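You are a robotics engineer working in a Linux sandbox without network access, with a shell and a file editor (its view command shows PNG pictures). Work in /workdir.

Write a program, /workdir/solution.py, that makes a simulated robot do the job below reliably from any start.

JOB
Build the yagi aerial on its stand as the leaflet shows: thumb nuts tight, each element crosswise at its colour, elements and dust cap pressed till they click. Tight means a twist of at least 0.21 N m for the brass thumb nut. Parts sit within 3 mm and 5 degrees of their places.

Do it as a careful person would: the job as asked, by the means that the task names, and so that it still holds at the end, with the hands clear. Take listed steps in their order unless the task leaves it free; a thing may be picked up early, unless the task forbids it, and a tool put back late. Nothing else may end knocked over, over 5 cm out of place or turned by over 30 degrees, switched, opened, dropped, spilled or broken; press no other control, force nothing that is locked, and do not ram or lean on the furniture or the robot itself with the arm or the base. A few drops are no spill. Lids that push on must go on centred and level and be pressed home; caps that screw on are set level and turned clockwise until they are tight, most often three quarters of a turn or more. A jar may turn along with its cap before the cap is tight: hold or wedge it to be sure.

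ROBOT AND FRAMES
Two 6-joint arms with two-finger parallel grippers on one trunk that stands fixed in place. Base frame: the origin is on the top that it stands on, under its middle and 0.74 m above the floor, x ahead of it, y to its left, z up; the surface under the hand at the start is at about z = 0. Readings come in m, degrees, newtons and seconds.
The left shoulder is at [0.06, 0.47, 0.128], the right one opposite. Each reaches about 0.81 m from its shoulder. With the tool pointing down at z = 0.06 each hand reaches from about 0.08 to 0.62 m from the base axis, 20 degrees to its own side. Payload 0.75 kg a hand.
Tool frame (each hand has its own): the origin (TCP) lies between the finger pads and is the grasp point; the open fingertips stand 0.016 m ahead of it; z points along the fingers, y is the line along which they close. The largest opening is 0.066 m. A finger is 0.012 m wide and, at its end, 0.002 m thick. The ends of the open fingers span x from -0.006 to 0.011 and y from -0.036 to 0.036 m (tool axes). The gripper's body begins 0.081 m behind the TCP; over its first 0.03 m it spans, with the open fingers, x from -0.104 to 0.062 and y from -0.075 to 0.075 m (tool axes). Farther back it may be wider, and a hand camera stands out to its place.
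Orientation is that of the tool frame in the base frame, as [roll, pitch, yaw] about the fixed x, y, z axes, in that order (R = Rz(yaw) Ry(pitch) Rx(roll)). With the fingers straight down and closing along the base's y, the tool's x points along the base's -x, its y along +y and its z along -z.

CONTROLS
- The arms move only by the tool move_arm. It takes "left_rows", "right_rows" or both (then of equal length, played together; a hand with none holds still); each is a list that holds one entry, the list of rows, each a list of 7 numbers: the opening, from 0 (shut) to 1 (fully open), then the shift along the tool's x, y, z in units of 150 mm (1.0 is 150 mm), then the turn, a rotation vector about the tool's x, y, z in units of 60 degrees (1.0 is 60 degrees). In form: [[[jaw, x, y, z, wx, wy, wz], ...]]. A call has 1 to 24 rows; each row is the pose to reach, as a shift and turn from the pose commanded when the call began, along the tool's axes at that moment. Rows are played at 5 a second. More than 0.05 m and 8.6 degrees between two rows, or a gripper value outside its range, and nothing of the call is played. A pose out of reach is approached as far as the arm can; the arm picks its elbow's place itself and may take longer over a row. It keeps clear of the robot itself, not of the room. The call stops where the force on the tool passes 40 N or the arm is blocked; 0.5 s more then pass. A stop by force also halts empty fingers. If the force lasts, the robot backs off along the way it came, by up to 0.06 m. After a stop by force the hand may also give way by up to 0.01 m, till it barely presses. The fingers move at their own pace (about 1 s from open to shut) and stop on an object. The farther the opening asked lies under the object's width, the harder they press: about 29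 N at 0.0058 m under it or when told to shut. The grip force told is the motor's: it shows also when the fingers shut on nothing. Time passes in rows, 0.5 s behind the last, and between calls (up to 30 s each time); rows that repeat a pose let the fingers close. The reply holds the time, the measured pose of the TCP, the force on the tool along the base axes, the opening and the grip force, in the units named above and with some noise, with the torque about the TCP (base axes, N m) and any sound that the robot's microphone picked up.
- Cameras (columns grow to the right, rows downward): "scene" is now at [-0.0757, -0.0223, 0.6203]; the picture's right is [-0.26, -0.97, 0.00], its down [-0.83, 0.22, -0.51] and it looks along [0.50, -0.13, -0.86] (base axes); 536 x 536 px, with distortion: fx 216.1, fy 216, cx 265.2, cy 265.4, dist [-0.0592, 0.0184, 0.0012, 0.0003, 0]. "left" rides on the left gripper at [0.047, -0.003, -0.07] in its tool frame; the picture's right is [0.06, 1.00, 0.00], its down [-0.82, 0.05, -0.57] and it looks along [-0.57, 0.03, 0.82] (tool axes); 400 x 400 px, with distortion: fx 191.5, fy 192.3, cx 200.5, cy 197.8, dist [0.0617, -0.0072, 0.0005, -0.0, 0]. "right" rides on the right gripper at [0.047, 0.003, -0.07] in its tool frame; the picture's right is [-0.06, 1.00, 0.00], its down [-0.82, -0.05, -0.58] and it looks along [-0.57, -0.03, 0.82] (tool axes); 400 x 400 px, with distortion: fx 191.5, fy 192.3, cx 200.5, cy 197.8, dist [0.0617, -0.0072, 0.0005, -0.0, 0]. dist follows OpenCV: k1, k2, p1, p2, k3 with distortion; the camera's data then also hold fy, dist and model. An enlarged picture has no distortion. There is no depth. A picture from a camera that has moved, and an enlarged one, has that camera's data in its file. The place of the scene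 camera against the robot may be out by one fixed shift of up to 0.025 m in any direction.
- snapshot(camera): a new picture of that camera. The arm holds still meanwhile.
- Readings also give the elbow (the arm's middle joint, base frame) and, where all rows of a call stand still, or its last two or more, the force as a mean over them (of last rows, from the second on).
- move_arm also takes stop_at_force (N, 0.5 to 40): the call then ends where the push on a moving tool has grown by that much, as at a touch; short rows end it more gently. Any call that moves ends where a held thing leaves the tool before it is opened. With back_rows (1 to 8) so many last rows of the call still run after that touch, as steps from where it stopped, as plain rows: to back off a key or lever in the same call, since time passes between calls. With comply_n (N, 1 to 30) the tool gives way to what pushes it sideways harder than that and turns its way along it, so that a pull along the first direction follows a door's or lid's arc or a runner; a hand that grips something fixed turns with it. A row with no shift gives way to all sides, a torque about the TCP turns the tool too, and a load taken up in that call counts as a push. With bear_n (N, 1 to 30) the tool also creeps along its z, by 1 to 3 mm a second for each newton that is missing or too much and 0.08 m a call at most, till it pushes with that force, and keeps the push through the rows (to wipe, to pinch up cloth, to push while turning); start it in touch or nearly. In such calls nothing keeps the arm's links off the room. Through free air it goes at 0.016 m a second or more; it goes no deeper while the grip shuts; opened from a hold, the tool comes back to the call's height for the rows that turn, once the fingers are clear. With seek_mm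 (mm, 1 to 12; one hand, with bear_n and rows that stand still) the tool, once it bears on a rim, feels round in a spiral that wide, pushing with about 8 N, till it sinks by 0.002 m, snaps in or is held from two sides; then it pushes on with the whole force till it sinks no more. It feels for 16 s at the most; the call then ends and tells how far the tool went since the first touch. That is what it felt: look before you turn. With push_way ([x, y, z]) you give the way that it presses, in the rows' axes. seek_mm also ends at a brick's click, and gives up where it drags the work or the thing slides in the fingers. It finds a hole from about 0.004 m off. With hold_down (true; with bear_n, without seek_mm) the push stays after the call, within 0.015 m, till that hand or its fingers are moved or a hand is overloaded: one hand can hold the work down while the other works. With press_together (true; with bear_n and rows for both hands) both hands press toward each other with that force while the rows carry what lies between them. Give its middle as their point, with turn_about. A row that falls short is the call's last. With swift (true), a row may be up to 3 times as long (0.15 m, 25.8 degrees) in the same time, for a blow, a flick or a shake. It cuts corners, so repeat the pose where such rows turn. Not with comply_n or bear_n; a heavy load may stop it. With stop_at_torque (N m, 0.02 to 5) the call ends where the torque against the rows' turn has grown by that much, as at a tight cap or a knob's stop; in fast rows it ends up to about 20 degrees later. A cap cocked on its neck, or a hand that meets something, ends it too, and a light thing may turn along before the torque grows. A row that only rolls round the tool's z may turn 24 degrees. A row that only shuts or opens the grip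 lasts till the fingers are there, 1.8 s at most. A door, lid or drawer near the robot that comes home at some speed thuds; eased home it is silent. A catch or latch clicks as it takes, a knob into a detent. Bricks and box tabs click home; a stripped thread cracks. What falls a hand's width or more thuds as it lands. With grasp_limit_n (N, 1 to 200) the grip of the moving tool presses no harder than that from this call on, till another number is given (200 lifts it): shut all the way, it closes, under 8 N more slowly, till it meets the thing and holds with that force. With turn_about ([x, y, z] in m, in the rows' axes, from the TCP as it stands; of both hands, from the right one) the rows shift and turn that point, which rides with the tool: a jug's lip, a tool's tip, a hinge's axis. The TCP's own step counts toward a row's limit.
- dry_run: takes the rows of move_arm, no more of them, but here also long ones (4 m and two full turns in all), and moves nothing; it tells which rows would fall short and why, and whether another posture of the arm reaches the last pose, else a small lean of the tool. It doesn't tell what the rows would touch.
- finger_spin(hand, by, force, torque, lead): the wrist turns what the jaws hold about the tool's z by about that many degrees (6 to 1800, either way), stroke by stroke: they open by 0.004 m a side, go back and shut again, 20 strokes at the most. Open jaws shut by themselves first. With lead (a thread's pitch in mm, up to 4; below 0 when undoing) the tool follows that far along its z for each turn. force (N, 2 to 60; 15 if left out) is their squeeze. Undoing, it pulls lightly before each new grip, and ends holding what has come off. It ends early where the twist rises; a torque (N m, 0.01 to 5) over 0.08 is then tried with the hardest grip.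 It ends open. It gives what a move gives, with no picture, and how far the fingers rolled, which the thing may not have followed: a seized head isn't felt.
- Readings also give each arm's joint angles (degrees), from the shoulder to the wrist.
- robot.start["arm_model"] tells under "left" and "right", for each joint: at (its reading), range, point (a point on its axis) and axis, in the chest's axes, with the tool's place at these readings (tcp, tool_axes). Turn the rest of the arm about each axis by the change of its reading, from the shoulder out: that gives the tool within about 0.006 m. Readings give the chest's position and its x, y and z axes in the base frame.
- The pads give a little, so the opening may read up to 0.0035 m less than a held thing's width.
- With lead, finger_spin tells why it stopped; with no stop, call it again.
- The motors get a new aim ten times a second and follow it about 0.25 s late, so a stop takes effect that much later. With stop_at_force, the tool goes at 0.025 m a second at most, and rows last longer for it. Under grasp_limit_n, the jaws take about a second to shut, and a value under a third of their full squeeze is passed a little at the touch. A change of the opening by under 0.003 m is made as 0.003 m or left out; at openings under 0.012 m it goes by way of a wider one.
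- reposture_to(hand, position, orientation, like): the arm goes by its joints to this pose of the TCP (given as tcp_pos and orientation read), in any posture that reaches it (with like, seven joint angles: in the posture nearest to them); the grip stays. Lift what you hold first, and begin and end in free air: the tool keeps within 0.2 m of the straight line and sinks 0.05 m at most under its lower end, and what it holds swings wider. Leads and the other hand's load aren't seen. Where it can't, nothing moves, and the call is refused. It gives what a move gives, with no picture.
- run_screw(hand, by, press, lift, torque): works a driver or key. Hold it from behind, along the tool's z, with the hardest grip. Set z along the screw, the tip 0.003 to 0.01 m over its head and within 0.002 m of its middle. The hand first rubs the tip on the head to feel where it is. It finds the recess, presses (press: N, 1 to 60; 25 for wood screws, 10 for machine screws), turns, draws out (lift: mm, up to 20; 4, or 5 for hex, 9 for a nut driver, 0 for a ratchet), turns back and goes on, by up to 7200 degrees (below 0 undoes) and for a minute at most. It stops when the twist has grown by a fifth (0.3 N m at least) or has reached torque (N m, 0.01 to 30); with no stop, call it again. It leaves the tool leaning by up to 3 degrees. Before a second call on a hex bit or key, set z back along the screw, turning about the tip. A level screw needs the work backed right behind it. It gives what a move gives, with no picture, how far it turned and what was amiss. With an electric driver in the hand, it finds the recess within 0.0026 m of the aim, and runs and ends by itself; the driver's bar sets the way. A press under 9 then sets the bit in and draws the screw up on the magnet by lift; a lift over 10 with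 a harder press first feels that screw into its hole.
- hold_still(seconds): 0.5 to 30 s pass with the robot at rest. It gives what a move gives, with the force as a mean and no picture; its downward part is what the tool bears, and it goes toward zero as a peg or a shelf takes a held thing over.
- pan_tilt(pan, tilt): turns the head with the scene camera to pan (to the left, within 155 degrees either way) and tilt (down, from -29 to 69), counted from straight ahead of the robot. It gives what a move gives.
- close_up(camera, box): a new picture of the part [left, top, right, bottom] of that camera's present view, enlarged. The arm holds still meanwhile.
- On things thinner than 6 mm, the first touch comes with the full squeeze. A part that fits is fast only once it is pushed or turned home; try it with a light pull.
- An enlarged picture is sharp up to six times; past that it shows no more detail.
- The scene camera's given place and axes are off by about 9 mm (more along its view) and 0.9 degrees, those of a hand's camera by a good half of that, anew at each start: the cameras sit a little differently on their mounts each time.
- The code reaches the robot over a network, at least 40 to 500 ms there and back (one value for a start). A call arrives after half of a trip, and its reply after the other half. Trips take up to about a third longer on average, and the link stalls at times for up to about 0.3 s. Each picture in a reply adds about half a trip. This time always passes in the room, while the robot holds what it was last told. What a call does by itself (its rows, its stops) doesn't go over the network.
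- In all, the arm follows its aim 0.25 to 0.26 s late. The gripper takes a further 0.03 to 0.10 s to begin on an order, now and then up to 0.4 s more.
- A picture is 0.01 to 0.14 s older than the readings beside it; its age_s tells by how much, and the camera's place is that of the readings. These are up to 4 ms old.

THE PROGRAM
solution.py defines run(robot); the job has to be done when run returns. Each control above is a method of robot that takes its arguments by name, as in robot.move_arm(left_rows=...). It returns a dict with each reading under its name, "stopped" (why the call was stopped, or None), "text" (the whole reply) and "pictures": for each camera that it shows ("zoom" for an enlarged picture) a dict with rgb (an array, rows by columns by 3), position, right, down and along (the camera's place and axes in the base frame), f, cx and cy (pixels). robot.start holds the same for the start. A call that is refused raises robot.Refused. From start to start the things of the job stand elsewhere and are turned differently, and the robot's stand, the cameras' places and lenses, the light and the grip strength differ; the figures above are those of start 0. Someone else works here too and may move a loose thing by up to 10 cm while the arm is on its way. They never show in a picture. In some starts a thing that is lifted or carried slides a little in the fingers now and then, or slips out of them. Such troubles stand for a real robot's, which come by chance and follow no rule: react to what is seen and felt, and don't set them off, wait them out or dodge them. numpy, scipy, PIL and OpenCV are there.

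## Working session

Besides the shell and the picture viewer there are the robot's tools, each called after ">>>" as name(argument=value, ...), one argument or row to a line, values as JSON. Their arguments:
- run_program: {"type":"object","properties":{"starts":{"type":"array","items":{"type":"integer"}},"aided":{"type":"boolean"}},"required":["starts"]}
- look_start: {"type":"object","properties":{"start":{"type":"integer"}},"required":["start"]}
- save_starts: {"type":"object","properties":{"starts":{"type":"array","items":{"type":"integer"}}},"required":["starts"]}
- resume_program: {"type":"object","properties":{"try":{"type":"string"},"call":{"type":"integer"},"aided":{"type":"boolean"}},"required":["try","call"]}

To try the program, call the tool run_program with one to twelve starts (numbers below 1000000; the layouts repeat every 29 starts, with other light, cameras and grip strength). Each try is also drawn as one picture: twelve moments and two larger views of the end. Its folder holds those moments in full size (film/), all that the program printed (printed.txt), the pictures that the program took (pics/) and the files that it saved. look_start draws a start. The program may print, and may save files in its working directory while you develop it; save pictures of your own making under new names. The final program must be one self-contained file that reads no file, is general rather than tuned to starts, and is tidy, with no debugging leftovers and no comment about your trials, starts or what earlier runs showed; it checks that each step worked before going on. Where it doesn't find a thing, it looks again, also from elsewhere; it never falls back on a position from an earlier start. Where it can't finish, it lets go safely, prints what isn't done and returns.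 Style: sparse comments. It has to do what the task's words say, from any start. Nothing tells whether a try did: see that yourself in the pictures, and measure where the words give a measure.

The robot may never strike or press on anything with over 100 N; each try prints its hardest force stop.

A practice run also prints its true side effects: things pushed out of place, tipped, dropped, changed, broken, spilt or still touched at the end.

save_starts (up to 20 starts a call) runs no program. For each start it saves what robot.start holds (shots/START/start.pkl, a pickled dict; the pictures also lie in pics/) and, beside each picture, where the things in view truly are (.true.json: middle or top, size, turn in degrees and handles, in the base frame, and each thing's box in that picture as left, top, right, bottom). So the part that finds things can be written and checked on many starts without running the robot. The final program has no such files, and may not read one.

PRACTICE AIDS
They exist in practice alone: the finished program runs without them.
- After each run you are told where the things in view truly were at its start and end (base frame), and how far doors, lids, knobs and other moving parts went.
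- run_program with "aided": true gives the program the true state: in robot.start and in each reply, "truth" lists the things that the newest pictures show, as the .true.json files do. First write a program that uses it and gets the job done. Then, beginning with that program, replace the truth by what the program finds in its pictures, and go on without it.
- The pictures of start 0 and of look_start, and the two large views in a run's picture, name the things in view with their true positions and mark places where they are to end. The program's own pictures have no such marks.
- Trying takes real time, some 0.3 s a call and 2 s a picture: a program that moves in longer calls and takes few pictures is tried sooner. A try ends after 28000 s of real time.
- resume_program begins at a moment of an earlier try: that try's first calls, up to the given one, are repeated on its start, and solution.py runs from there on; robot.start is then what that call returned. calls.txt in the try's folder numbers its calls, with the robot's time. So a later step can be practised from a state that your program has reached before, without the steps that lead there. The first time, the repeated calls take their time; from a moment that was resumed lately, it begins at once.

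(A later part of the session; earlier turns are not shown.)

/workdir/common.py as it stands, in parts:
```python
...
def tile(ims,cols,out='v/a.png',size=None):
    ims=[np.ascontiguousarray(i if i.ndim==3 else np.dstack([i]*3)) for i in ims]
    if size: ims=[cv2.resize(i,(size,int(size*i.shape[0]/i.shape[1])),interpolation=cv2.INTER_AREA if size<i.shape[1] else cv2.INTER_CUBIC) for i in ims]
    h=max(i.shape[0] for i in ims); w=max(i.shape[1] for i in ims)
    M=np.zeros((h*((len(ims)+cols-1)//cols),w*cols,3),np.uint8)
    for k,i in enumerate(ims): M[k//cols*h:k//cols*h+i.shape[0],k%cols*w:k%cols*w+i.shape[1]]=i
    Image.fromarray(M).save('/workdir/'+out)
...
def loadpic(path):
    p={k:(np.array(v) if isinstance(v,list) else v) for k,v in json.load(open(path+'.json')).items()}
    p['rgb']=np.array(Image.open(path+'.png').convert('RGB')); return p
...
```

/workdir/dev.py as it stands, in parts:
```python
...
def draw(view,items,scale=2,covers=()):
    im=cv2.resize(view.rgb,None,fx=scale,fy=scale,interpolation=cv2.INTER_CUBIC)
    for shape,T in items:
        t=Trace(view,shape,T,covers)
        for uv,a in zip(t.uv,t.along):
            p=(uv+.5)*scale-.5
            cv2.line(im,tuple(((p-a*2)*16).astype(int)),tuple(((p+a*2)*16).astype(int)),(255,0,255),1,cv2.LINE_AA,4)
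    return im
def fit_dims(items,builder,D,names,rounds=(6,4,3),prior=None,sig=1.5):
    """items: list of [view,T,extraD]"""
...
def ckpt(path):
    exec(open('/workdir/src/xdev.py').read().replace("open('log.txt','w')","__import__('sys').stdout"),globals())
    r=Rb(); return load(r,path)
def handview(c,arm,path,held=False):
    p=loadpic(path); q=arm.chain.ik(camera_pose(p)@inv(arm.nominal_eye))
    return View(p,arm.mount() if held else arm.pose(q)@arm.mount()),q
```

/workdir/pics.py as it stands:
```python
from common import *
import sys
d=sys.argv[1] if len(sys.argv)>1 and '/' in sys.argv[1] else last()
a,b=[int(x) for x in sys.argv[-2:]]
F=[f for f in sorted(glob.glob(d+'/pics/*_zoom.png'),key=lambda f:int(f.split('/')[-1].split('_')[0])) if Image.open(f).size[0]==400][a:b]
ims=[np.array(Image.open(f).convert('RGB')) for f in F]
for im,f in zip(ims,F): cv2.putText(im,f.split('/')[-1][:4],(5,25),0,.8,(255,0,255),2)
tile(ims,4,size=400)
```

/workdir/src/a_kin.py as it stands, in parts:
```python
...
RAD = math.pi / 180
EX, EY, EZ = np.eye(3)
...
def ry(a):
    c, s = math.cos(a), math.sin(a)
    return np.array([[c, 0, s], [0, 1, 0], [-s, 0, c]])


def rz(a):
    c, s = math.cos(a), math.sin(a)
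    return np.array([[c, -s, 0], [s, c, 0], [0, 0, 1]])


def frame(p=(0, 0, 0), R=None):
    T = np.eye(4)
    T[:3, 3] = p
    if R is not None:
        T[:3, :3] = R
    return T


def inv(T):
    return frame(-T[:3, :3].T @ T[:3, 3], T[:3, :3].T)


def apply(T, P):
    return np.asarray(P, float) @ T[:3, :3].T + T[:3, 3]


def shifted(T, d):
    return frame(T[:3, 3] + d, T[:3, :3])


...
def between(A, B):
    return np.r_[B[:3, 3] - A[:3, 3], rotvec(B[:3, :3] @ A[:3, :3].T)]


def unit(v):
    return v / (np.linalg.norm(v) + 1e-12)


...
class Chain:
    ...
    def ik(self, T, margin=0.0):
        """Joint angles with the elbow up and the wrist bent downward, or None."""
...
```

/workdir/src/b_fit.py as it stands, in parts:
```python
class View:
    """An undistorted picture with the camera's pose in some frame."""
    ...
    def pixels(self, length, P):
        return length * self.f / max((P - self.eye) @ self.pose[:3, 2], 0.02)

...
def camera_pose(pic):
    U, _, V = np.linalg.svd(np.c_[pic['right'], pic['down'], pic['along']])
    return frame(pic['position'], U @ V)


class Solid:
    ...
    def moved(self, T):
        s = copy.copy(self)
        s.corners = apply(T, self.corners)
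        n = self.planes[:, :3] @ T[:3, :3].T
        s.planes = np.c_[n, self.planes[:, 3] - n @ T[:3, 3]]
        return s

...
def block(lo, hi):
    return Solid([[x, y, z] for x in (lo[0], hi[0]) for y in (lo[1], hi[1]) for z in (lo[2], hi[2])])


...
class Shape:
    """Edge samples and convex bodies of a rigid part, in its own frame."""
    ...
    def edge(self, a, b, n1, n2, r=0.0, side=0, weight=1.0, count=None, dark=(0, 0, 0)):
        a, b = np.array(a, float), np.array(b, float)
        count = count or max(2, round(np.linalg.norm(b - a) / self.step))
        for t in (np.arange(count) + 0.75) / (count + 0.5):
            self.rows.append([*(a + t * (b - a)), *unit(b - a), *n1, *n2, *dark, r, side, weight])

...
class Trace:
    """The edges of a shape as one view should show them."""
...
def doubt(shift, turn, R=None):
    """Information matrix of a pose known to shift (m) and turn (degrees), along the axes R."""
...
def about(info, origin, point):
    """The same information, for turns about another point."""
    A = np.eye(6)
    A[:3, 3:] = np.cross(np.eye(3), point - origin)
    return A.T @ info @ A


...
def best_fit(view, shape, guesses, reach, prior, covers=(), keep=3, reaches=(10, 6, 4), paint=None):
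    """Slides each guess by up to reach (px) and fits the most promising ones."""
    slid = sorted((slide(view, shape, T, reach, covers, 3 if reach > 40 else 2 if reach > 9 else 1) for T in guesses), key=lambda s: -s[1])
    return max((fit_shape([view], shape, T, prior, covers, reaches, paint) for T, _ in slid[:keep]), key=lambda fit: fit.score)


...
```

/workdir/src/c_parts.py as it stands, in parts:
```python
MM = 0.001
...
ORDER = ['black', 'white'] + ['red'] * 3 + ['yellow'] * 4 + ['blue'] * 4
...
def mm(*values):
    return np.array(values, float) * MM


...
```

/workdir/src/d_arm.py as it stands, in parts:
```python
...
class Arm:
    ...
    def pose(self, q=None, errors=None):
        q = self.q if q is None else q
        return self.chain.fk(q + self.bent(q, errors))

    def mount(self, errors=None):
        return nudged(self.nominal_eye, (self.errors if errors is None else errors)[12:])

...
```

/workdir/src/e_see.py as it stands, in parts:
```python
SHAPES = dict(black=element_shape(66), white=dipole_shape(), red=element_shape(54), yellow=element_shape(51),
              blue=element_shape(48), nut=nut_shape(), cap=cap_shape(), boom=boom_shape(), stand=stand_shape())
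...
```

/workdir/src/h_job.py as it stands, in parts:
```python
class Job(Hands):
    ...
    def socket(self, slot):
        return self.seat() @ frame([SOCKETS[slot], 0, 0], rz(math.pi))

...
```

```bash
cd /workdir; d=runs/029_start1; grep -v LAG $d/log.txt | grep -B3 -A3 'settle' | cut -c1-235 | grep -v hold | head -70
```

```text
      want [-0.02 -0.09 -0.   -0.15  0.02  0.14] aim+ [ 0.   -0.05  0.   -0.04  0.01  0.04] got [-0.01 -0.05 -0.07  0.01 -0.01  0.29] lag [ 0.15 -2.32 -0.63 -0.27  0.07 -0.07] miss [-0.31 -0.55 -0.3 ] 1
      want [-0.01 -0.04  0.07 -0.16  0.03 -0.15] aim+ [ 0.    0.    0.79 -0.05  0.01 -0.05] got [ 0.09 -0.27  0.27 -0.03 -0.13 -0.09] lag [ 0.06 -2.05 -0.11 -0.29  0.2  -0.03] miss [-0.99 -0.17  0.33] 1
      want [-0.1   0.23 -0.2  -0.13  0.15 -0.07] aim+ [-0.3   2.04 -0.82 -0.04  0.05 -0.02] got [ 0.02  0.03 -0.06 -0.15  0.07  0.03] lag [-0.27 -0.03 -0.86 -0.17  0.18 -0.08] miss [-0.6  -0.19  0.65] 1
[331]    settle 0.641
      want [-0.12  1.4   0.79  0.24 -1.87  0.77] aim+ [-0.05  1.32  1.6   0.23 -1.93  0.84] got [-0.03  0.61  0.41 -0.1  -1.06  0.29] lag [-0.29  0.68  0.33  0.15 -0.69  0.47] miss [ 0.44 -0.28  7.82] 8
[333]    boom 0.728 [ 0.24 -1.07  1.93 -0.01 -0.04 -0.1 ] tip [ 1.6  -0.89  9.39] [-0.41  0.2  -0.07] [1.4, -9.5, 19.7]
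--
      want [ 0.03  0.66  0.29  0.51 -0.64  0.51] aim+ [ 0.    0.48  1.18  0.2  -0.79  0.5 ] got [-0.15  0.56  0.35  0.43 -0.6   0.37] lag [-0.05 -0.04 -0.04 -0.05  0.13  0.11] miss [0.83 1.1  0.67] 2
      want [ 0.18  0.11 -0.05  0.08 -0.04  0.13] aim+ [ 0.34  0.06 -0.71  0.02 -0.01  0.04] got [ 0.13  0.33 -0.09  0.04  0.    0.12] lag [ 0.16 -0.31 -0.66 -0.06  0.11  0.03] miss [ 0.29  0.3  -1.08] 1
      want [ 0.05 -0.23  0.04  0.03 -0.05  0.01] aim+ [ 0.02 -2.18  0.    0.01 -0.01  0.  ] got [ 0.01 -0.01 -0.06  0.14  0.02  0.02] lag [ 0.18 -2.48 -0.59 -0.19  0.07  0.02] miss [-0.02 -0.08 -1.  ] 1
[340]    settle 0.509
      want [ 0.05  0.98  1.04  0.11 -2.04  0.86] aim+ [-0.28  3.23  1.66  0.18 -1.99  0.86] got [ 0.19  0.94  0.83  0.1  -1.83  0.94] lag [-0.29 -0.2   0.24 -0.12 -0.08 -0.06] miss [-0.4  -1.02  1.2 ] 8
[342]    boom 0.621 [ 0.52  1.37  0.18  0.18 -0.01  0.01] tip [-1.41  0.23  4.28] [-0.3   0.47  0.06] [0.9, -4.7, 4.6]
--
      want [-0.27  1.13 -0.2   0.88 -0.55  0.59] aim+ [-0.23  3.03 -0.61  0.61 -0.83  0.71] got [-0.19  1.15 -0.51  0.87 -0.59  0.52] lag [-0.23 -0.23 -0.48  0.09  0.08  0.25] miss [ 0.34 -1.59  0.64] 3
      want [-0.08 -0.02  0.31  0.01  0.04  0.08] aim+ [-0.03  0.    1.03  0.    0.01  0.02] got [-0.09  0.01  0.64  0.26 -0.19  0.25] lag [-0.18 -0.24 -0.09 -0.17  0.28  0.03] miss [-1.    0.48 -1.88] 1
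      want [ 0.   -0.03 -0.33 -0.24  0.23 -0.17] aim+ [ 0.    0.   -0.98 -0.07  0.07 -0.05] got [ 0.    0.03 -0.25 -0.12  0.05  0.02] lag [-0.18 -0.27 -0.81 -0.12  0.3  -0.04] miss [-0.22 -0.24 -1.13] 1
[384]    settle 0.692
      want [-0.    1.    0.96  0.14 -1.75  0.62] aim+ [ 0.    1.05  1.82  0.22 -1.88  0.76] got [ 0.09  0.38  0.54 -0.14 -0.79  0.64] lag [-0.27  0.39  0.47  0.24 -0.8   0.07] miss [-0.18  0.09  7.44] 8
[386]    boom 0.71 [ 0.55 -1.31  1.93  0.08 -0.03 -0.04] tip [2.56 0.03 9.32] [-0.54 -0.1   1.13] [1.5, -7.6, 17.7]
--
[390]    boom 0.643 [ 0.91 -0.46  1.66  0.01 -0.02 -0.02] tip [ 1.06 -0.23 21.19] [-0.26  0.12 -0.11] [-5.7, 10.4, -0.4]
      want [-0.01  0.71 -0.11  0.25 -0.33  0.18] aim+ [ 0.    0.54  0.15  0.12 -0.45  0.32] got [ 0.03  0.49 -0.33  0.22 -0.4   0.  ] lag [ 0.06 -0.09 -0.38 -0.11  0.27  0.06] miss [ 0.55 -1.17  1.92] 2
      want [-0.04  0.22  0.23  0.04  0.07  0.18] aim+ [0.   0.13 0.83 0.01 0.02 0.05] got [ 0.01  0.31  0.25 -0.07  0.08  0.05] lag [ 0.05 -0.27  0.2  -0.03  0.21  0.07] miss [-0.03  0.06 -0.47] 1
[392]    settle 0.281
      want [-0.05  0.97  1.    0.37 -1.95  0.96] aim+ [-0.3   1.03  1.01  0.3  -1.94  0.86] got [ 0.15  0.53  0.5   0.15 -0.99  0.74] lag [-0.41  0.22  0.71  0.12 -0.74  0.19] miss [-0.72 -0.7   6.46] 8
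[394]    boom 0.709 [ 0.66 -1.14  1.83  0.05 -0.   -0.06] tip [2.37 0.23 8.63] [-0.23 -0.54 -0.01] [2.9, -8.5, 14.8]
--
      want [ 0.    0.21 -0.3   0.13  0.09  0.04] aim+ [ 0.    2.41 -0.84  0.04  0.03  0.01] got [-0.02  0.1   0.04  0.07  0.01 -0.01] lag [-0.16 -0.05 -0.91  0.07  0.22  0.02] miss [-0.27  1.26 -0.39] 1
      want [ 0.03  0.1  -0.34  0.06  0.08  0.05] aim+ [ 0.    0.06 -0.17  0.02  0.02  0.01] got [-0.01  0.06 -0.08 -0.01  0.02 -0.02] lag [-0.15 -0.05 -1.01  0.1   0.23  0.05] miss [-0.08  1.06 -0.49] 1
      want [ 0.03  0.04 -0.26  0.07  0.06  0.06] aim+ [ 0.    0.03 -0.13  0.02  0.02  0.02] got [ 0.02  0.25 -0.39  0.05  0.05 -0.02] lag [-0.17 -0.27 -0.75  0.07  0.2   0.09] miss [ 0.38 -0.35 -0.99] 1
[404]    settle 0.669
      want [ 0.01  0.85  1.15  0.28 -1.92  0.89] aim+ [ 0.21 -1.32  1.87  0.27 -1.93  0.84] got [ 0.04  0.38  0.92  0.28 -1.63  0.77] lag [ 0.01 -1.97  0.21  0.05 -0.1   0.15] miss [ 0.05 -0.64  4.27] 8
[406]    boom 0.739 [ 0.44 -1.06  1.62  0.   -0.02 -0.02] tip [ 1.64 -0.16  6.38] [-0.15  0.26 -0.08] [5.6, -10.0, -0.6]
--
      want [-0.18  0.02  0.75  0.8  -1.92  0.17] aim+ [-0.15  0.    1.23  0.51 -1.9   0.27] got [-0.17  0.09  0.96  0.56 -1.87  0.06] lag [-0.25 -2.38 -0.07  0.22  0.01  0.01] miss [ 0.13  1.11 -0.67] 2
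      want [-0.01 -0.07 -0.2   0.24 -0.05  0.11] aim+ [ 0.   -0.14 -1.03  0.07 -0.02  0.03] got [-0.1  -0.02 -0.39  0.3  -0.01  0.19] lag [-0.15 -2.5  -0.7  -0.01 -0.   -0.15] miss [ 0.6  -0.27  0.24] 1
      want [ 0.09 -0.05  0.19 -0.07 -0.04 -0.08] aim+ [ 0.28 -0.03  0.99 -0.02 -0.01 -0.02] got [ 0.06 -0.11  0.15  0.12 -0.09  0.03] lag [ 0.07 -2.42  0.13 -0.15  0.08 -0.2 ] miss [-0.2  -0.37  0.23] 1
[445]    settle 0.569
      want [ 0.03  1.04  1.13  0.07 -1.89  0.66] aim+ [ 0.    3.29  1.11  0.2  -1.92  0.73] got [ 0.21  0.45  0.73 -0.11 -1.02  0.23] lag [-0.14  0.42  0.51  0.16 -0.83  0.31] miss [-0.87 -0.45  7.1 ] 8
[447]    boom 0.739 [ 0.43 -1.14  1.77  0.   -0.03 -0.06] tip [1.33 0.42 9.03] [-0.31 -0.29 -0.47] [2.8, -10.5, 18.5]
--
      want [ 0.09 -0.01 -0.28 -0.14 -0.07  0.12] aim+ [ 0.25  0.   -0.89 -0.04 -0.02  0.04] got [ 0.02  0.15 -0.01  0.01 -0.02 -0.01] lag [ 0.07 -0.33 -0.91 -0.17 -0.03  0.05] miss [-0.67  1.33 -1.85] 1
      want [ 0.07 -0.15 -0.27 -0.15 -0.05  0.13] aim+ [ 0.03 -2.33 -0.14 -0.04 -0.01  0.04] got [ 0.08 -0.   -0.56 -0.14  0.02  0.18] lag [ 0.03 -2.66 -0.49 -0.07 -0.07 -0.08] miss [ 0.37 -0.84 -0.05] 1
      want [-0.   -0.15  0.28 -0.   -0.07 -0.04] aim+ [ 0.   -0.09  0.89 -0.   -0.02 -0.01] got [-0.01 -0.39  0.42  0.08 -0.1  -0.04] lag [ 0.03 -2.36 -0.03 -0.15  0.01 -0.05] miss [-0.38  0.27  1.06] 1
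[455]    settle 0.67
      want [ 0.    1.22  0.95  0.17 -1.91  0.76] aim+ [-0.26  1.12  1.02  0.23 -1.93  0.76] got [-0.03  0.85  1.01  0.29 -2.09  0.73] lag [-0.2  -2.09 -0.01 -0.21  0.17 -0.02] miss [ 0.1  -0.43  1.79] 8
[457]    boom 0.616 [ 0.63 -0.78  1.38  0.03 -0.04 -0.08] tip [ 0.97 -0.35  3.63] [-0.29  0.25  0.15] [6.4, -14.5, -1.4]
--
[487]    boom 0.71 [-3.07 -0.61  4.48  0.23 -0.01 -0.04] tip [-0.5   1.33 19.38] [ 0.14  0.63 -0.09] [-2.5, -5.4, 0.8]
      want [-0.18  0.22  0.64  1.94 -0.97 -2.22] aim+ [-0.27  0.4   0.48  1.3  -1.07 -1.49] got [-0.28  0.24  0.52  2.19 -0.64 -2.8 ] lag [-0.08 -0.44 -0.04  0.04 -0.4   0.43] miss [-0.   -0.15  0.38] 1
[488]    settle 0.247
      want [ 0.09  1.    1.14  1.98 -1.88 -2.01] aim+ [ 0.27  1.01  1.07  2.16 -1.65 -2.42] got [-0.01  0.31  0.84  2.04 -1.52 -1.95] lag [ 0.2   0.26  0.2   0.16 -0.52 -0.04] miss [0.73 0.6  9.41] 8
[490]    boom 0.647 [-3.14 -0.84  5.07  0.15  0.06  0.26] tip [ 2.32 -0.96 11.41] [-0.02 -1.51 -0.45] [-0.1, -5.6, 10.6]
--
[494]    boom 0.668 [-3.32 -0.99  4.87  0.16  0.02  0.13] tip [ 1.22 -0.51 22.05] [ 0.17  0.55 -0.05] [7.2, 13.8, -1.9]
      want [-0.05 -0.03  1.6   2.67 -1.51 -3.02] aim+ [ 0.04  0.    1.05  1.76 -1.26 -1.87] got [-0.14 -0.22  1.35  1.89 -1.12 -2.2 ] lag [-0.07 -2.84  0.33  1.18 -0.62 -1.01] miss [ 0.96 -0.6   2.4 ] 2
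      want [ 0.08  0.18  0.24  0.78 -0.39 -0.82] aim+ [ 0.24  2.54  0.12  0.18 -0.12 -0.18] got [ 0.01  0.12  0.57  2.   -0.53 -2.03] lag [ 0.17 -0.42 -0.12 -0.64 -0.21  0.84] miss [-0.47 -0.18 -0.11] 1
[496]    settle 0.579
      want [ 0.08  1.13  0.63  1.36 -1.3  -1.73] aim+ [ 0.03  1.11  0.15  2.4  -1.4  -2.76] got [ 0.13  0.6  -0.    0.84 -0.95 -0.99] lag [ 0.08  0.09  0.03  0.92 -0.66 -0.93] miss [0.2  1.96 9.54] 8
[498]    boom 0.711 [-3.14 -1.27  5.12  0.13  0.05  0.35] tip [ 3.44 -0.35 11.45] [-0.05 -0.49 -0.55] [-1.0, -6.1, 7.0]
--
[502]    boom 0.671 [-3.31 -1.01  5.2   0.06  0.01  0.14] tip [ 1.02 -0.44 21.85] [ 0.06  1.16 -0.39] [6.9, 11.4, -2.6]
      want [-0.27  0.05  1.82  5.7  -1.21 -6.18] aim+ [-0.19  2.67  1.39  5.15 -1.2  -5.56] got [-0.21 -0.16  2.12  5.88 -1.29 -6.52] lag [-0.16 -0.24 -0.29  0.16 -0.17  0.17] miss [-1.09 -0.54  0.45] 2
      want [-0.07  0.21 -0.3  -0.18  0.08  0.34] aim+ [-0.03  0.13 -0.73 -0.05  0.03  0.1 ] got [-0.02  0.29 -0.31 -0.56 -0.02  0.73] lag [-0.17 -0.4  -0.71  0.66 -0.13 -0.46] miss [ 0.02 -0.04 -1.12] 1
[504]    settle 0.597
      want [-0.05  1.08  0.85  3.81 -1.01 -4.19] aim+ [ 0.19  1.11  0.84  3.55 -1.08 -3.92] got [-0.21  0.53  0.72  4.58 -0.73 -4.91] lag [ 0.23  0.18 -0.58 -0.37 -0.48  0.53] miss [0.78 0.6  7.67] 8
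[506]    boom 0.692 [-3.04 -1.2   5.31  0.03  0.07  0.49] tip [ 2.5  -0.93 10.22] [-0.38 -1.57 -0.42] [-5.1, -13.4, 7.9]
```

```bash
cd /workdir; python3 pics.py -12 99; grep LAG runs/029_start1/log.txt
```

```text
[343] LAG [1.00117, 0.47611, 1.58416, -0.34301, 1.82494, 2.67505, -0.00022, 0.01288, 0.00881, 0.04299, -0.02473, 0.00031, 5.9, -3.2, 24.3, 0.59, -0.11, -0.04]
[407] LAG [1.03108, 0.56009, 1.4183, -0.30754, 1.90007, 2.68718, 0.00894, 0.01568, -0.00204, 0.03686, -0.01876, 0.0006, -0.2, 10.1, 19.8, 0.27, -0.37, -0.26]
[458] LAG [1.05155, 0.61026, 1.3208, -0.28244, 1.91249, 2.68208, 0.00625, 0.01416, 0.00269, 0.03126, -0.02023, -0.00265, 6.1, -3.0, 23.1, 0.69, -0.07, -0.03]
```

View /workdir/v/a.png

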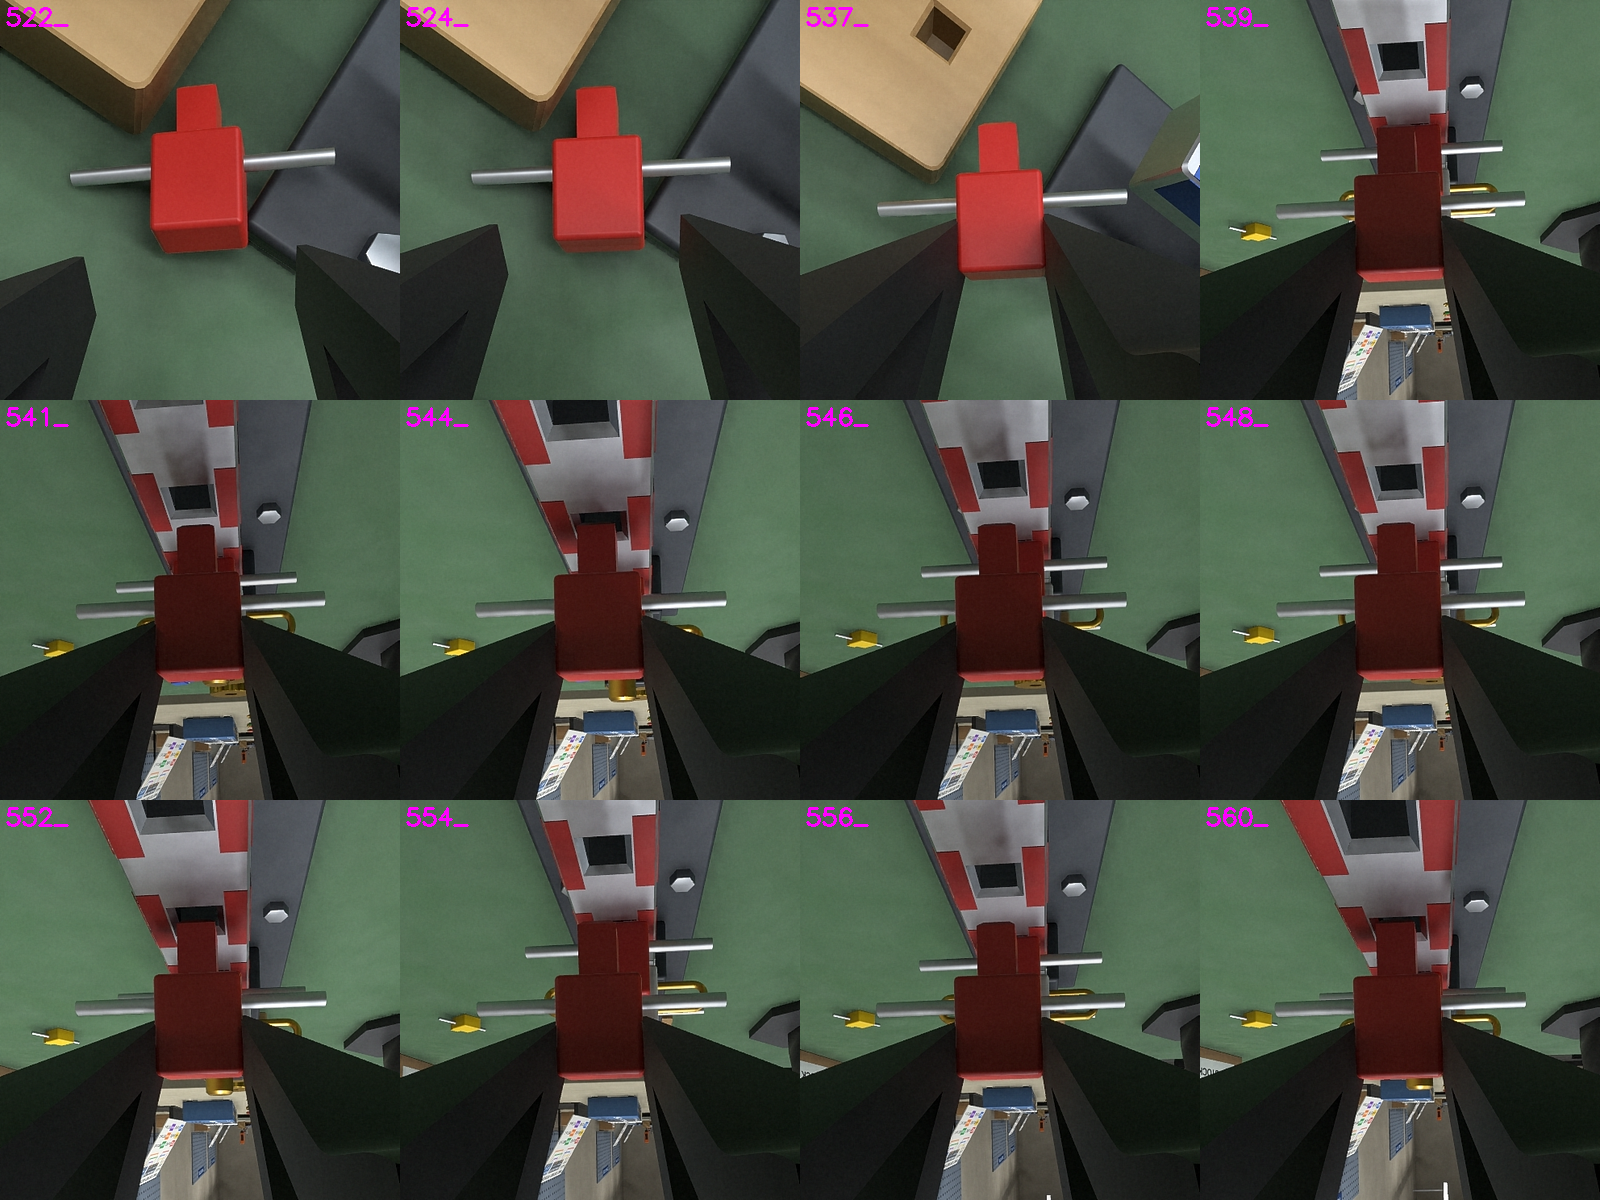

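```bash
cd /workdir; cat > t1.py <<'E'
from dev import *
c=ckpt('runs/029_start1/ck_e2.pkl')
ims=[]
for k,n in ((1,541),(1,544)):
    arm=c.arms[k]
    v,q=handview(c,arm,f'runs/029_start1/pics/{n}_zoom')
    place=c.socket(3)[:3,3]
    prior = about(doubt(0.002, 0.4), place, c.boom.T[:3, 3])
    fit = best_fit(v, SHAPES['boom'], [shifted(c.boom.T,mm(-3,-1,5))], v.pixels(0.005, place), prior, [], 1, (12, 8, 5, 3))
    print(fit.score,apply(inv(fit.T),v.eye)*1e3-[190,0,0])
    ims.append(draw(v,[(SHAPES['boom'],fit.T)],5)[:800,600:1400])
for k,n in ((0,372),(0,382)):
    arm=c.arms[k]
    v,q=handview(c,arm,f'runs/026_start1/pics/{n}_zoom')
    place=c.socket(0)[:3,3]
    prior = about(doubt(0.002, 0.4), place, c.boom.T[:3, 3])
    fit = best_fit(v, SHAPES['boom'], [c.boom.T], v.pixels(0.005, place), prior, [], 1, (12, 8, 5, 3))
    print(fit.score,apply(inv(fit.T),v.eye)*1e3-[100,0,0])
    ims.append(draw(v,[(SHAPES['boom'],fit.T)],3 if n==372 else 5)[:800,200:1000] if n==372 else draw(v,[(SHAPES['boom'],fit.T)],5)[:800,600:1400])
tile(ims,2)
E
python3 t1.py
```

```text
0.3279998357263549 [80.6  -9.38 55.51]
0.2694704491113661 [78.26 -7.71 45.75]
0.3786684226110411 [103.09  -4.03  77.25]
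0.3250451883289468 [95.4  -8.93 57.29]
```

View /workdir/v/a.png

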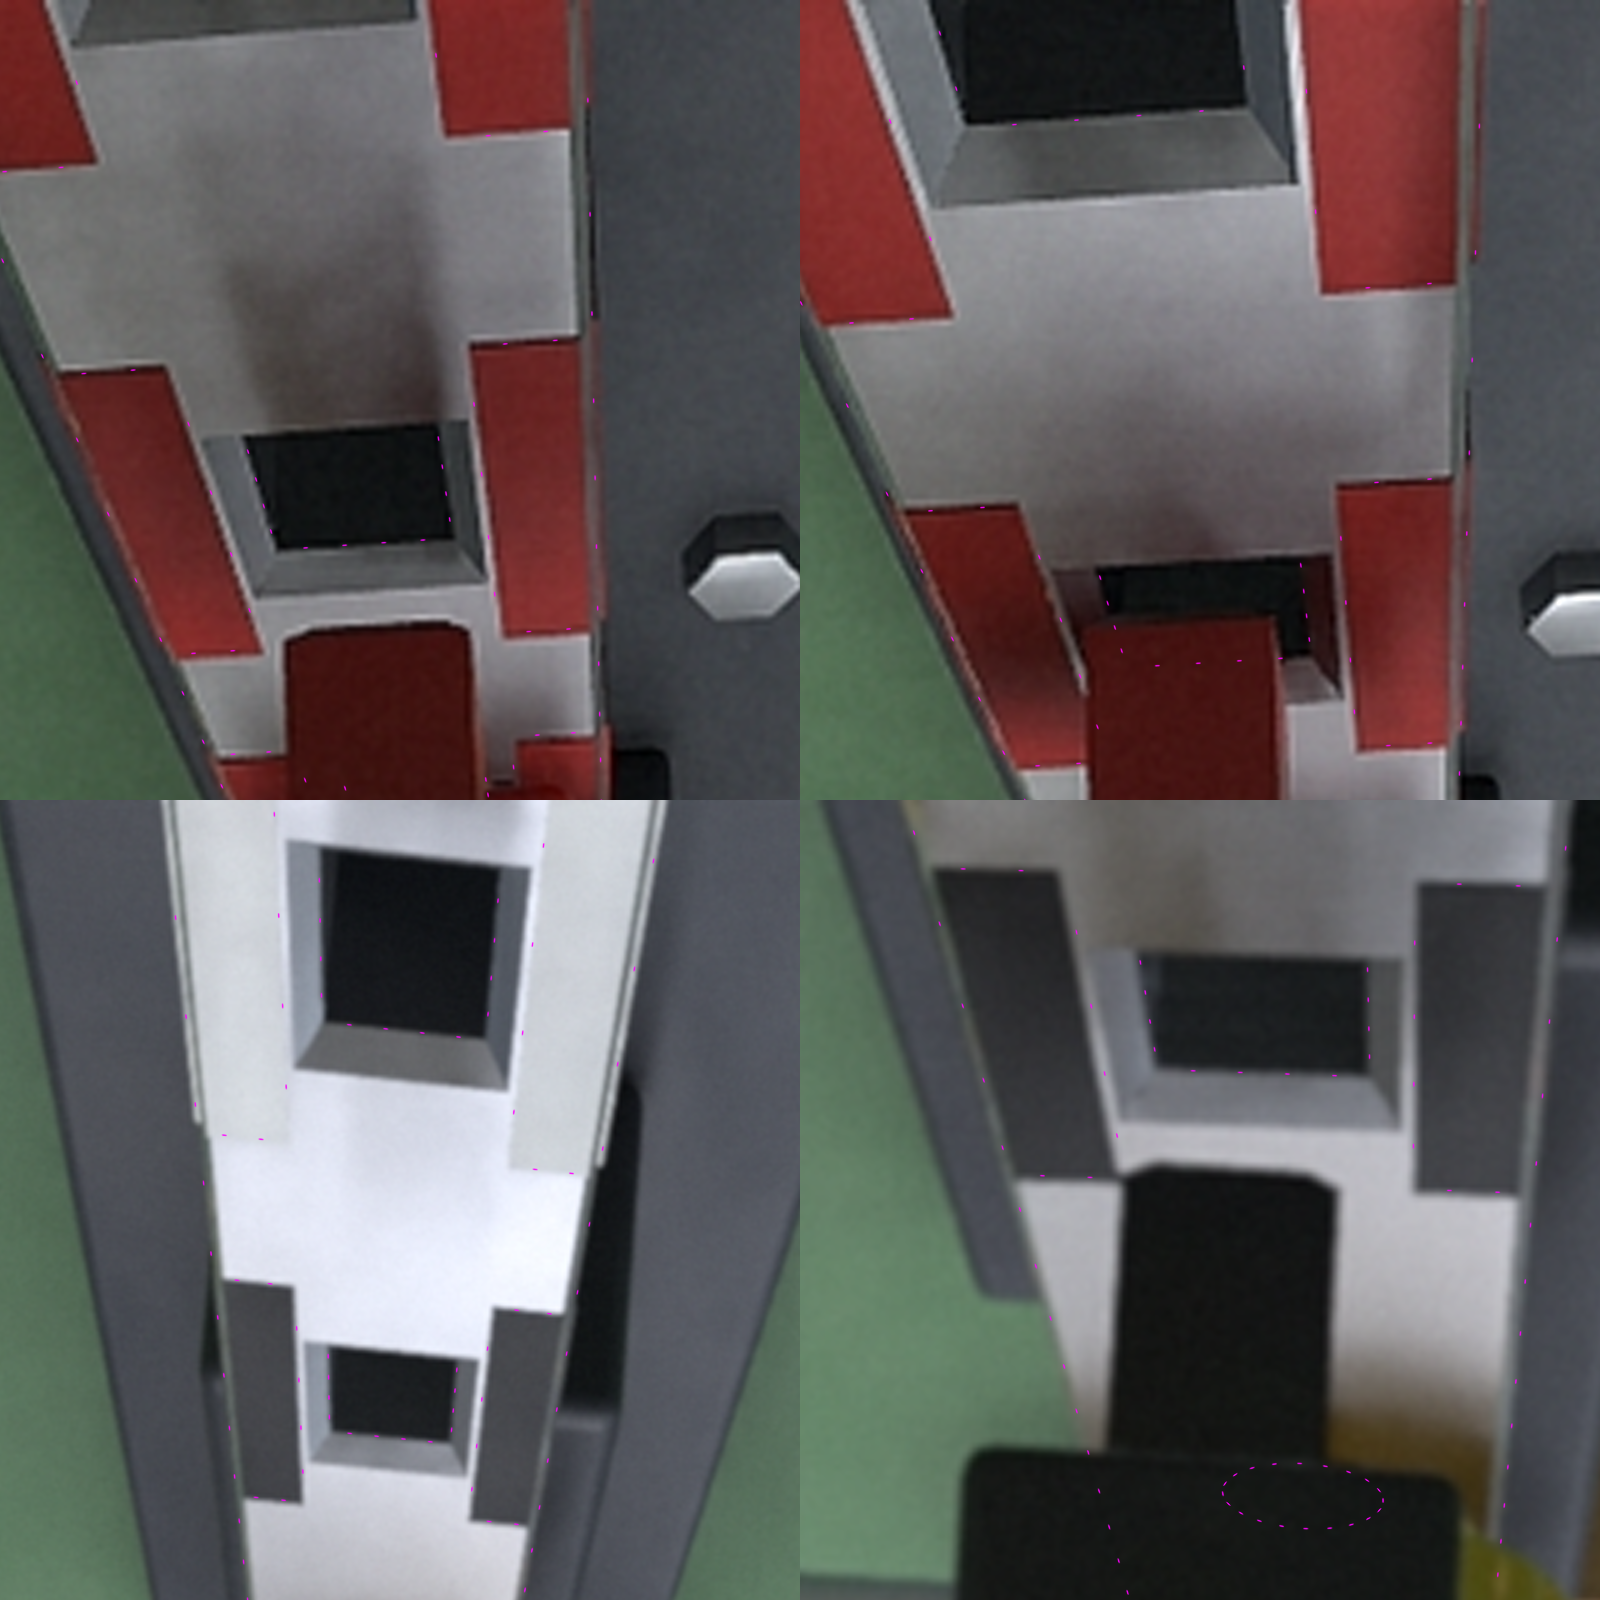

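```bash
cd /workdir; cat > t1.py <<'E'
from dev import *
c=ckpt('runs/029_start1/ck_e2.pkl')
def socket_shape(slot=0,rim=5.7,hole=4.2,deep=1.5,mark=10.0,inner=6.1,proud=0.1,outer=10.3):
    s=Shape(0.8*MM)
    s.solids=[block(mm(-17,-11,-20),mm(473,11,-1.9))]
    for k in range(max(slot-1,0),min(slot+3,13)):
        c=mm(100+30*k,0,0)
        for j in range(4):
            n,u=rz(j*math.pi/2)[:,:2].T
            s.edge(*(c+(n+e*u)*rim*MM for e in (-1,1)),EZ,EZ,count=10,dark=-n)
            s.edge(*(c+((n+e*u)*hole-EZ*deep)*MM for e in (-1,1)),unit(EZ-n),unit(EZ-n),count=8,dark=-n)
        for side in (-1,1)*(ORDER[k]!='white'):
            s.edge(c+mm(-mark,side*inner,proud),c+mm(mark,side*inner,proud),EZ,EZ,count=10,weight=.5)
            for e in (-mark,mark):
                s.edge(c+mm(e,side*inner,proud),c+mm(e,side*outer,proud),EZ,EZ,count=5)
    return s
items=[];info=[]
for d in ('029_start1',):
  for f in sorted(glob.glob(f'runs/{d}/pics/*_zoom.png')):
    if Image.open(f).size[0]!=400: continue
    p=loadpic(f[:-4])
    if p['along'][2]<-.6 or p['along'][1]<.7: continue
    for arm in c.arms:
        q=arm.chain.ik(camera_pose(p)@inv(arm.nominal_eye)); n=int(f.split('/')[-1][:3])
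        if (arm is c.arms[1])!=(n>520): continue
        v=View(p,arm.pose(q)@arm.mount())
        tip=apply(inv(c.boom.T),apply(arm.pose(q),mm(0,0,16))); slot=int(round((tip[0]-.1)/.03))
        place=c.socket(slot)[:3,3]
        # mask the held element and what is behind it
        hold=frame(mm(15.5,0,25),ry(-130*RAD))
        cov=[s.moved(arm.pose(q)@hold) for s in [block(mm(-7,-13,0),mm(7,13,23)),block(mm(-5.5,-5.5,-14),mm(5.5,5.5,0)),block(mm(-3,-33,2),mm(3,33,8))]]+[s.moved(c.socket(k)) for k in range(slot) for s in SHAPES[ORDER[k]].solids]
        sh=socket_shape(slot); t=Trace(v,sh,c.boom.T,cov)
        prior = about(doubt(0.003, 0.4), place, c.boom.T[:3, 3])
        fit = best_fit(v, sh, [c.boom.T], v.pixels(0.006, place), prior, cov, 1, (12, 8, 5, 3))
        print(n,slot,round(tip[2]*1e3),round(fit.score,2),fit.count,between(c.socket(slot),fit.T@inv(c.boom.T)@c.socket(slot))*[1e3,1e3,1e3,57,57,57])
        items.append([v,fit.T,dict(slot=slot)]); info.append(cov)
pickle.dump((items,info),open('/tmp/it.pkl','wb')) if 0 else None
import dev
COV={id(it[0]):cv for it,cv in zip(items,info)}
T0=dev.Trace
class Tr(T0):
    def __init__(s,view,shape,T,covers=()): T0.__init__(s,view,shape,T,COV.get(id(view),()))
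dev.Trace=Tr
D=fit_dims(items,socket_shape,{},['rim','hole','deep','mark','inner','proud'],rounds=(4,3,3))
for it in items:
    S=c.socket(it[2]['slot']); print(between(S,it[1]@inv(c.boom.T)@S)*[1e3,1e3,1e3,57,57,57])
tile([dev.draw(it[0],[(socket_shape(it[2]['slot'],**D),it[1])],4)[:800,400:1200] for it in (items[1],items[8],items[-5],items[-4])],2)
E
python3 t1.py
```

```text
370 0 48 0.71 95 [ 0.37  0.32  0.77  0.04 -0.02  0.  ]
372 0 34 0.67 77 [ 0.55 -0.81  1.33  0.16 -0.03 -0.03]
380 0 26 0.81 90 [ 0.29  0.34  0.9   0.1  -0.03 -0.1 ]
382 0 39 0.69 86 [ 0.71 -0.27  1.1   0.11  0.02 -0.01]
384 0 38 0.7 75 [ 0.55 -0.28  1.23  0.11 -0.    0.  ]
389 0 19 0.81 76 [ 0.41  0.05  0.97  0.06 -0.03 -0.02]
393 0 16 0.8 79 [ 0.2  -0.07  1.29  0.11 -0.08  0.03]
397 -2 38 0.0 0 [ 0.  0.  0. -0.  0. -0.]
428 1 52 0.81 74 [0.62 0.65 0.86 0.06 0.   0.01]
430 1 43 0.81 65 [ 0.56 -0.1   1.24  0.1  -0.02 -0.  ]
436 1 28 0.79 93 [ 0.56  0.1   0.84  0.09 -0.02  0.  ]
438 1 42 0.81 54 [ 0.63 -0.35  1.13  0.1  -0.01 -0.  ]
440 1 39 0.74 54 [ 0.9  -0.82  1.84  0.05 -0.02 -0.03]
444 1 27 0.79 99 [ 0.66  0.07  0.94  0.19 -0.12  0.07]
446 1 42 0.76 60 [ 0.68 -0.29  1.18  0.08 -0.03  0.04]
448 1 41 0.78 54 [ 0.67 -0.64  1.67  0.05 -0.02 -0.02]
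456 1 25 0.79 104 [ 0.48 -0.12  0.97  0.23 -0.02 -0.01]
460 1 18 0.79 109 [ 0.53 -0.05  1.15  0.27 -0.05  0.  ]
492 2 47 0.75 104 [ 0.66  0.22  0.89  0.14 -0.02  0.01]
494 2 38 0.76 70 [ 0.73  0.04  0.9   0.11 -0.01 -0.  ]
499 2 24 0.8 105 [ 0.51  0.22  0.73  0.1  -0.05 -0.03]
501 2 36 0.79 61 [ 0.72 -0.62  1.37  0.07 -0.03 -0.02]
503 2 38 0.76 77 [ 0.73 -0.46  1.08  0.09 -0.01 -0.05]
510 2 18 0.8 114 [ 0.58 -0.2   0.99  0.22 -0.03 -0.  ]
513 2 13 0.8 114 [ 0.41  0.03  0.73  0.23 -0.06  0.01]
539 3 47 0.74 107 [-3.25 -1.28  5.45  0.17  0.01  0.07]
541 3 39 0.77 74 [-3.15 -1.55  5.09  0.11 -0.01  0.08]
544 3 31 0.77 109 [-3.09 -1.14  5.25  0.15  0.09  0.22]
546 3 41 0.72 93 [-3.21 -1.83  5.39  0.17  0.01  0.06]
548 3 42 0.74 96 [-3.21 -1.38  5.1   0.17 -0.01  0.08]
552 3 31 0.77 111 [-3.01 -1.09  4.94  0.2   0.09  0.26]
554 3 45 0.7 118 [-3.34 -1.75  5.49  0.22 -0.01  0.1 ]
556 3 42 0.73 103 [-3.15 -0.97  5.1   0.14  0.01  0.07]
560 3 31 0.75 132 [-2.86 -0.79  5.05  0.18  0.1   0.35]Traceback (most recent call last):
  File "/workdir/t1.py", line 44, in <module>
    D=fit_dims(items,socket_shape,{},['rim','hole','deep','mark','inner','proud'],rounds=(4,3,3))
  File "/workdir/dev.py", line 20, in fit_dims
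    t=Trace(it[0],sh,it[1]); t.search(reach); tr.append(t)
                             ~~~~~~~~^^^^^^^
  File "<string>", line 223, in search
  File "<string>", line 223, in <genexpr>
  File "<string>", line 34, in sample
ValueError: cannot reshape array of size 0 into shape (0,newaxis,2)
```

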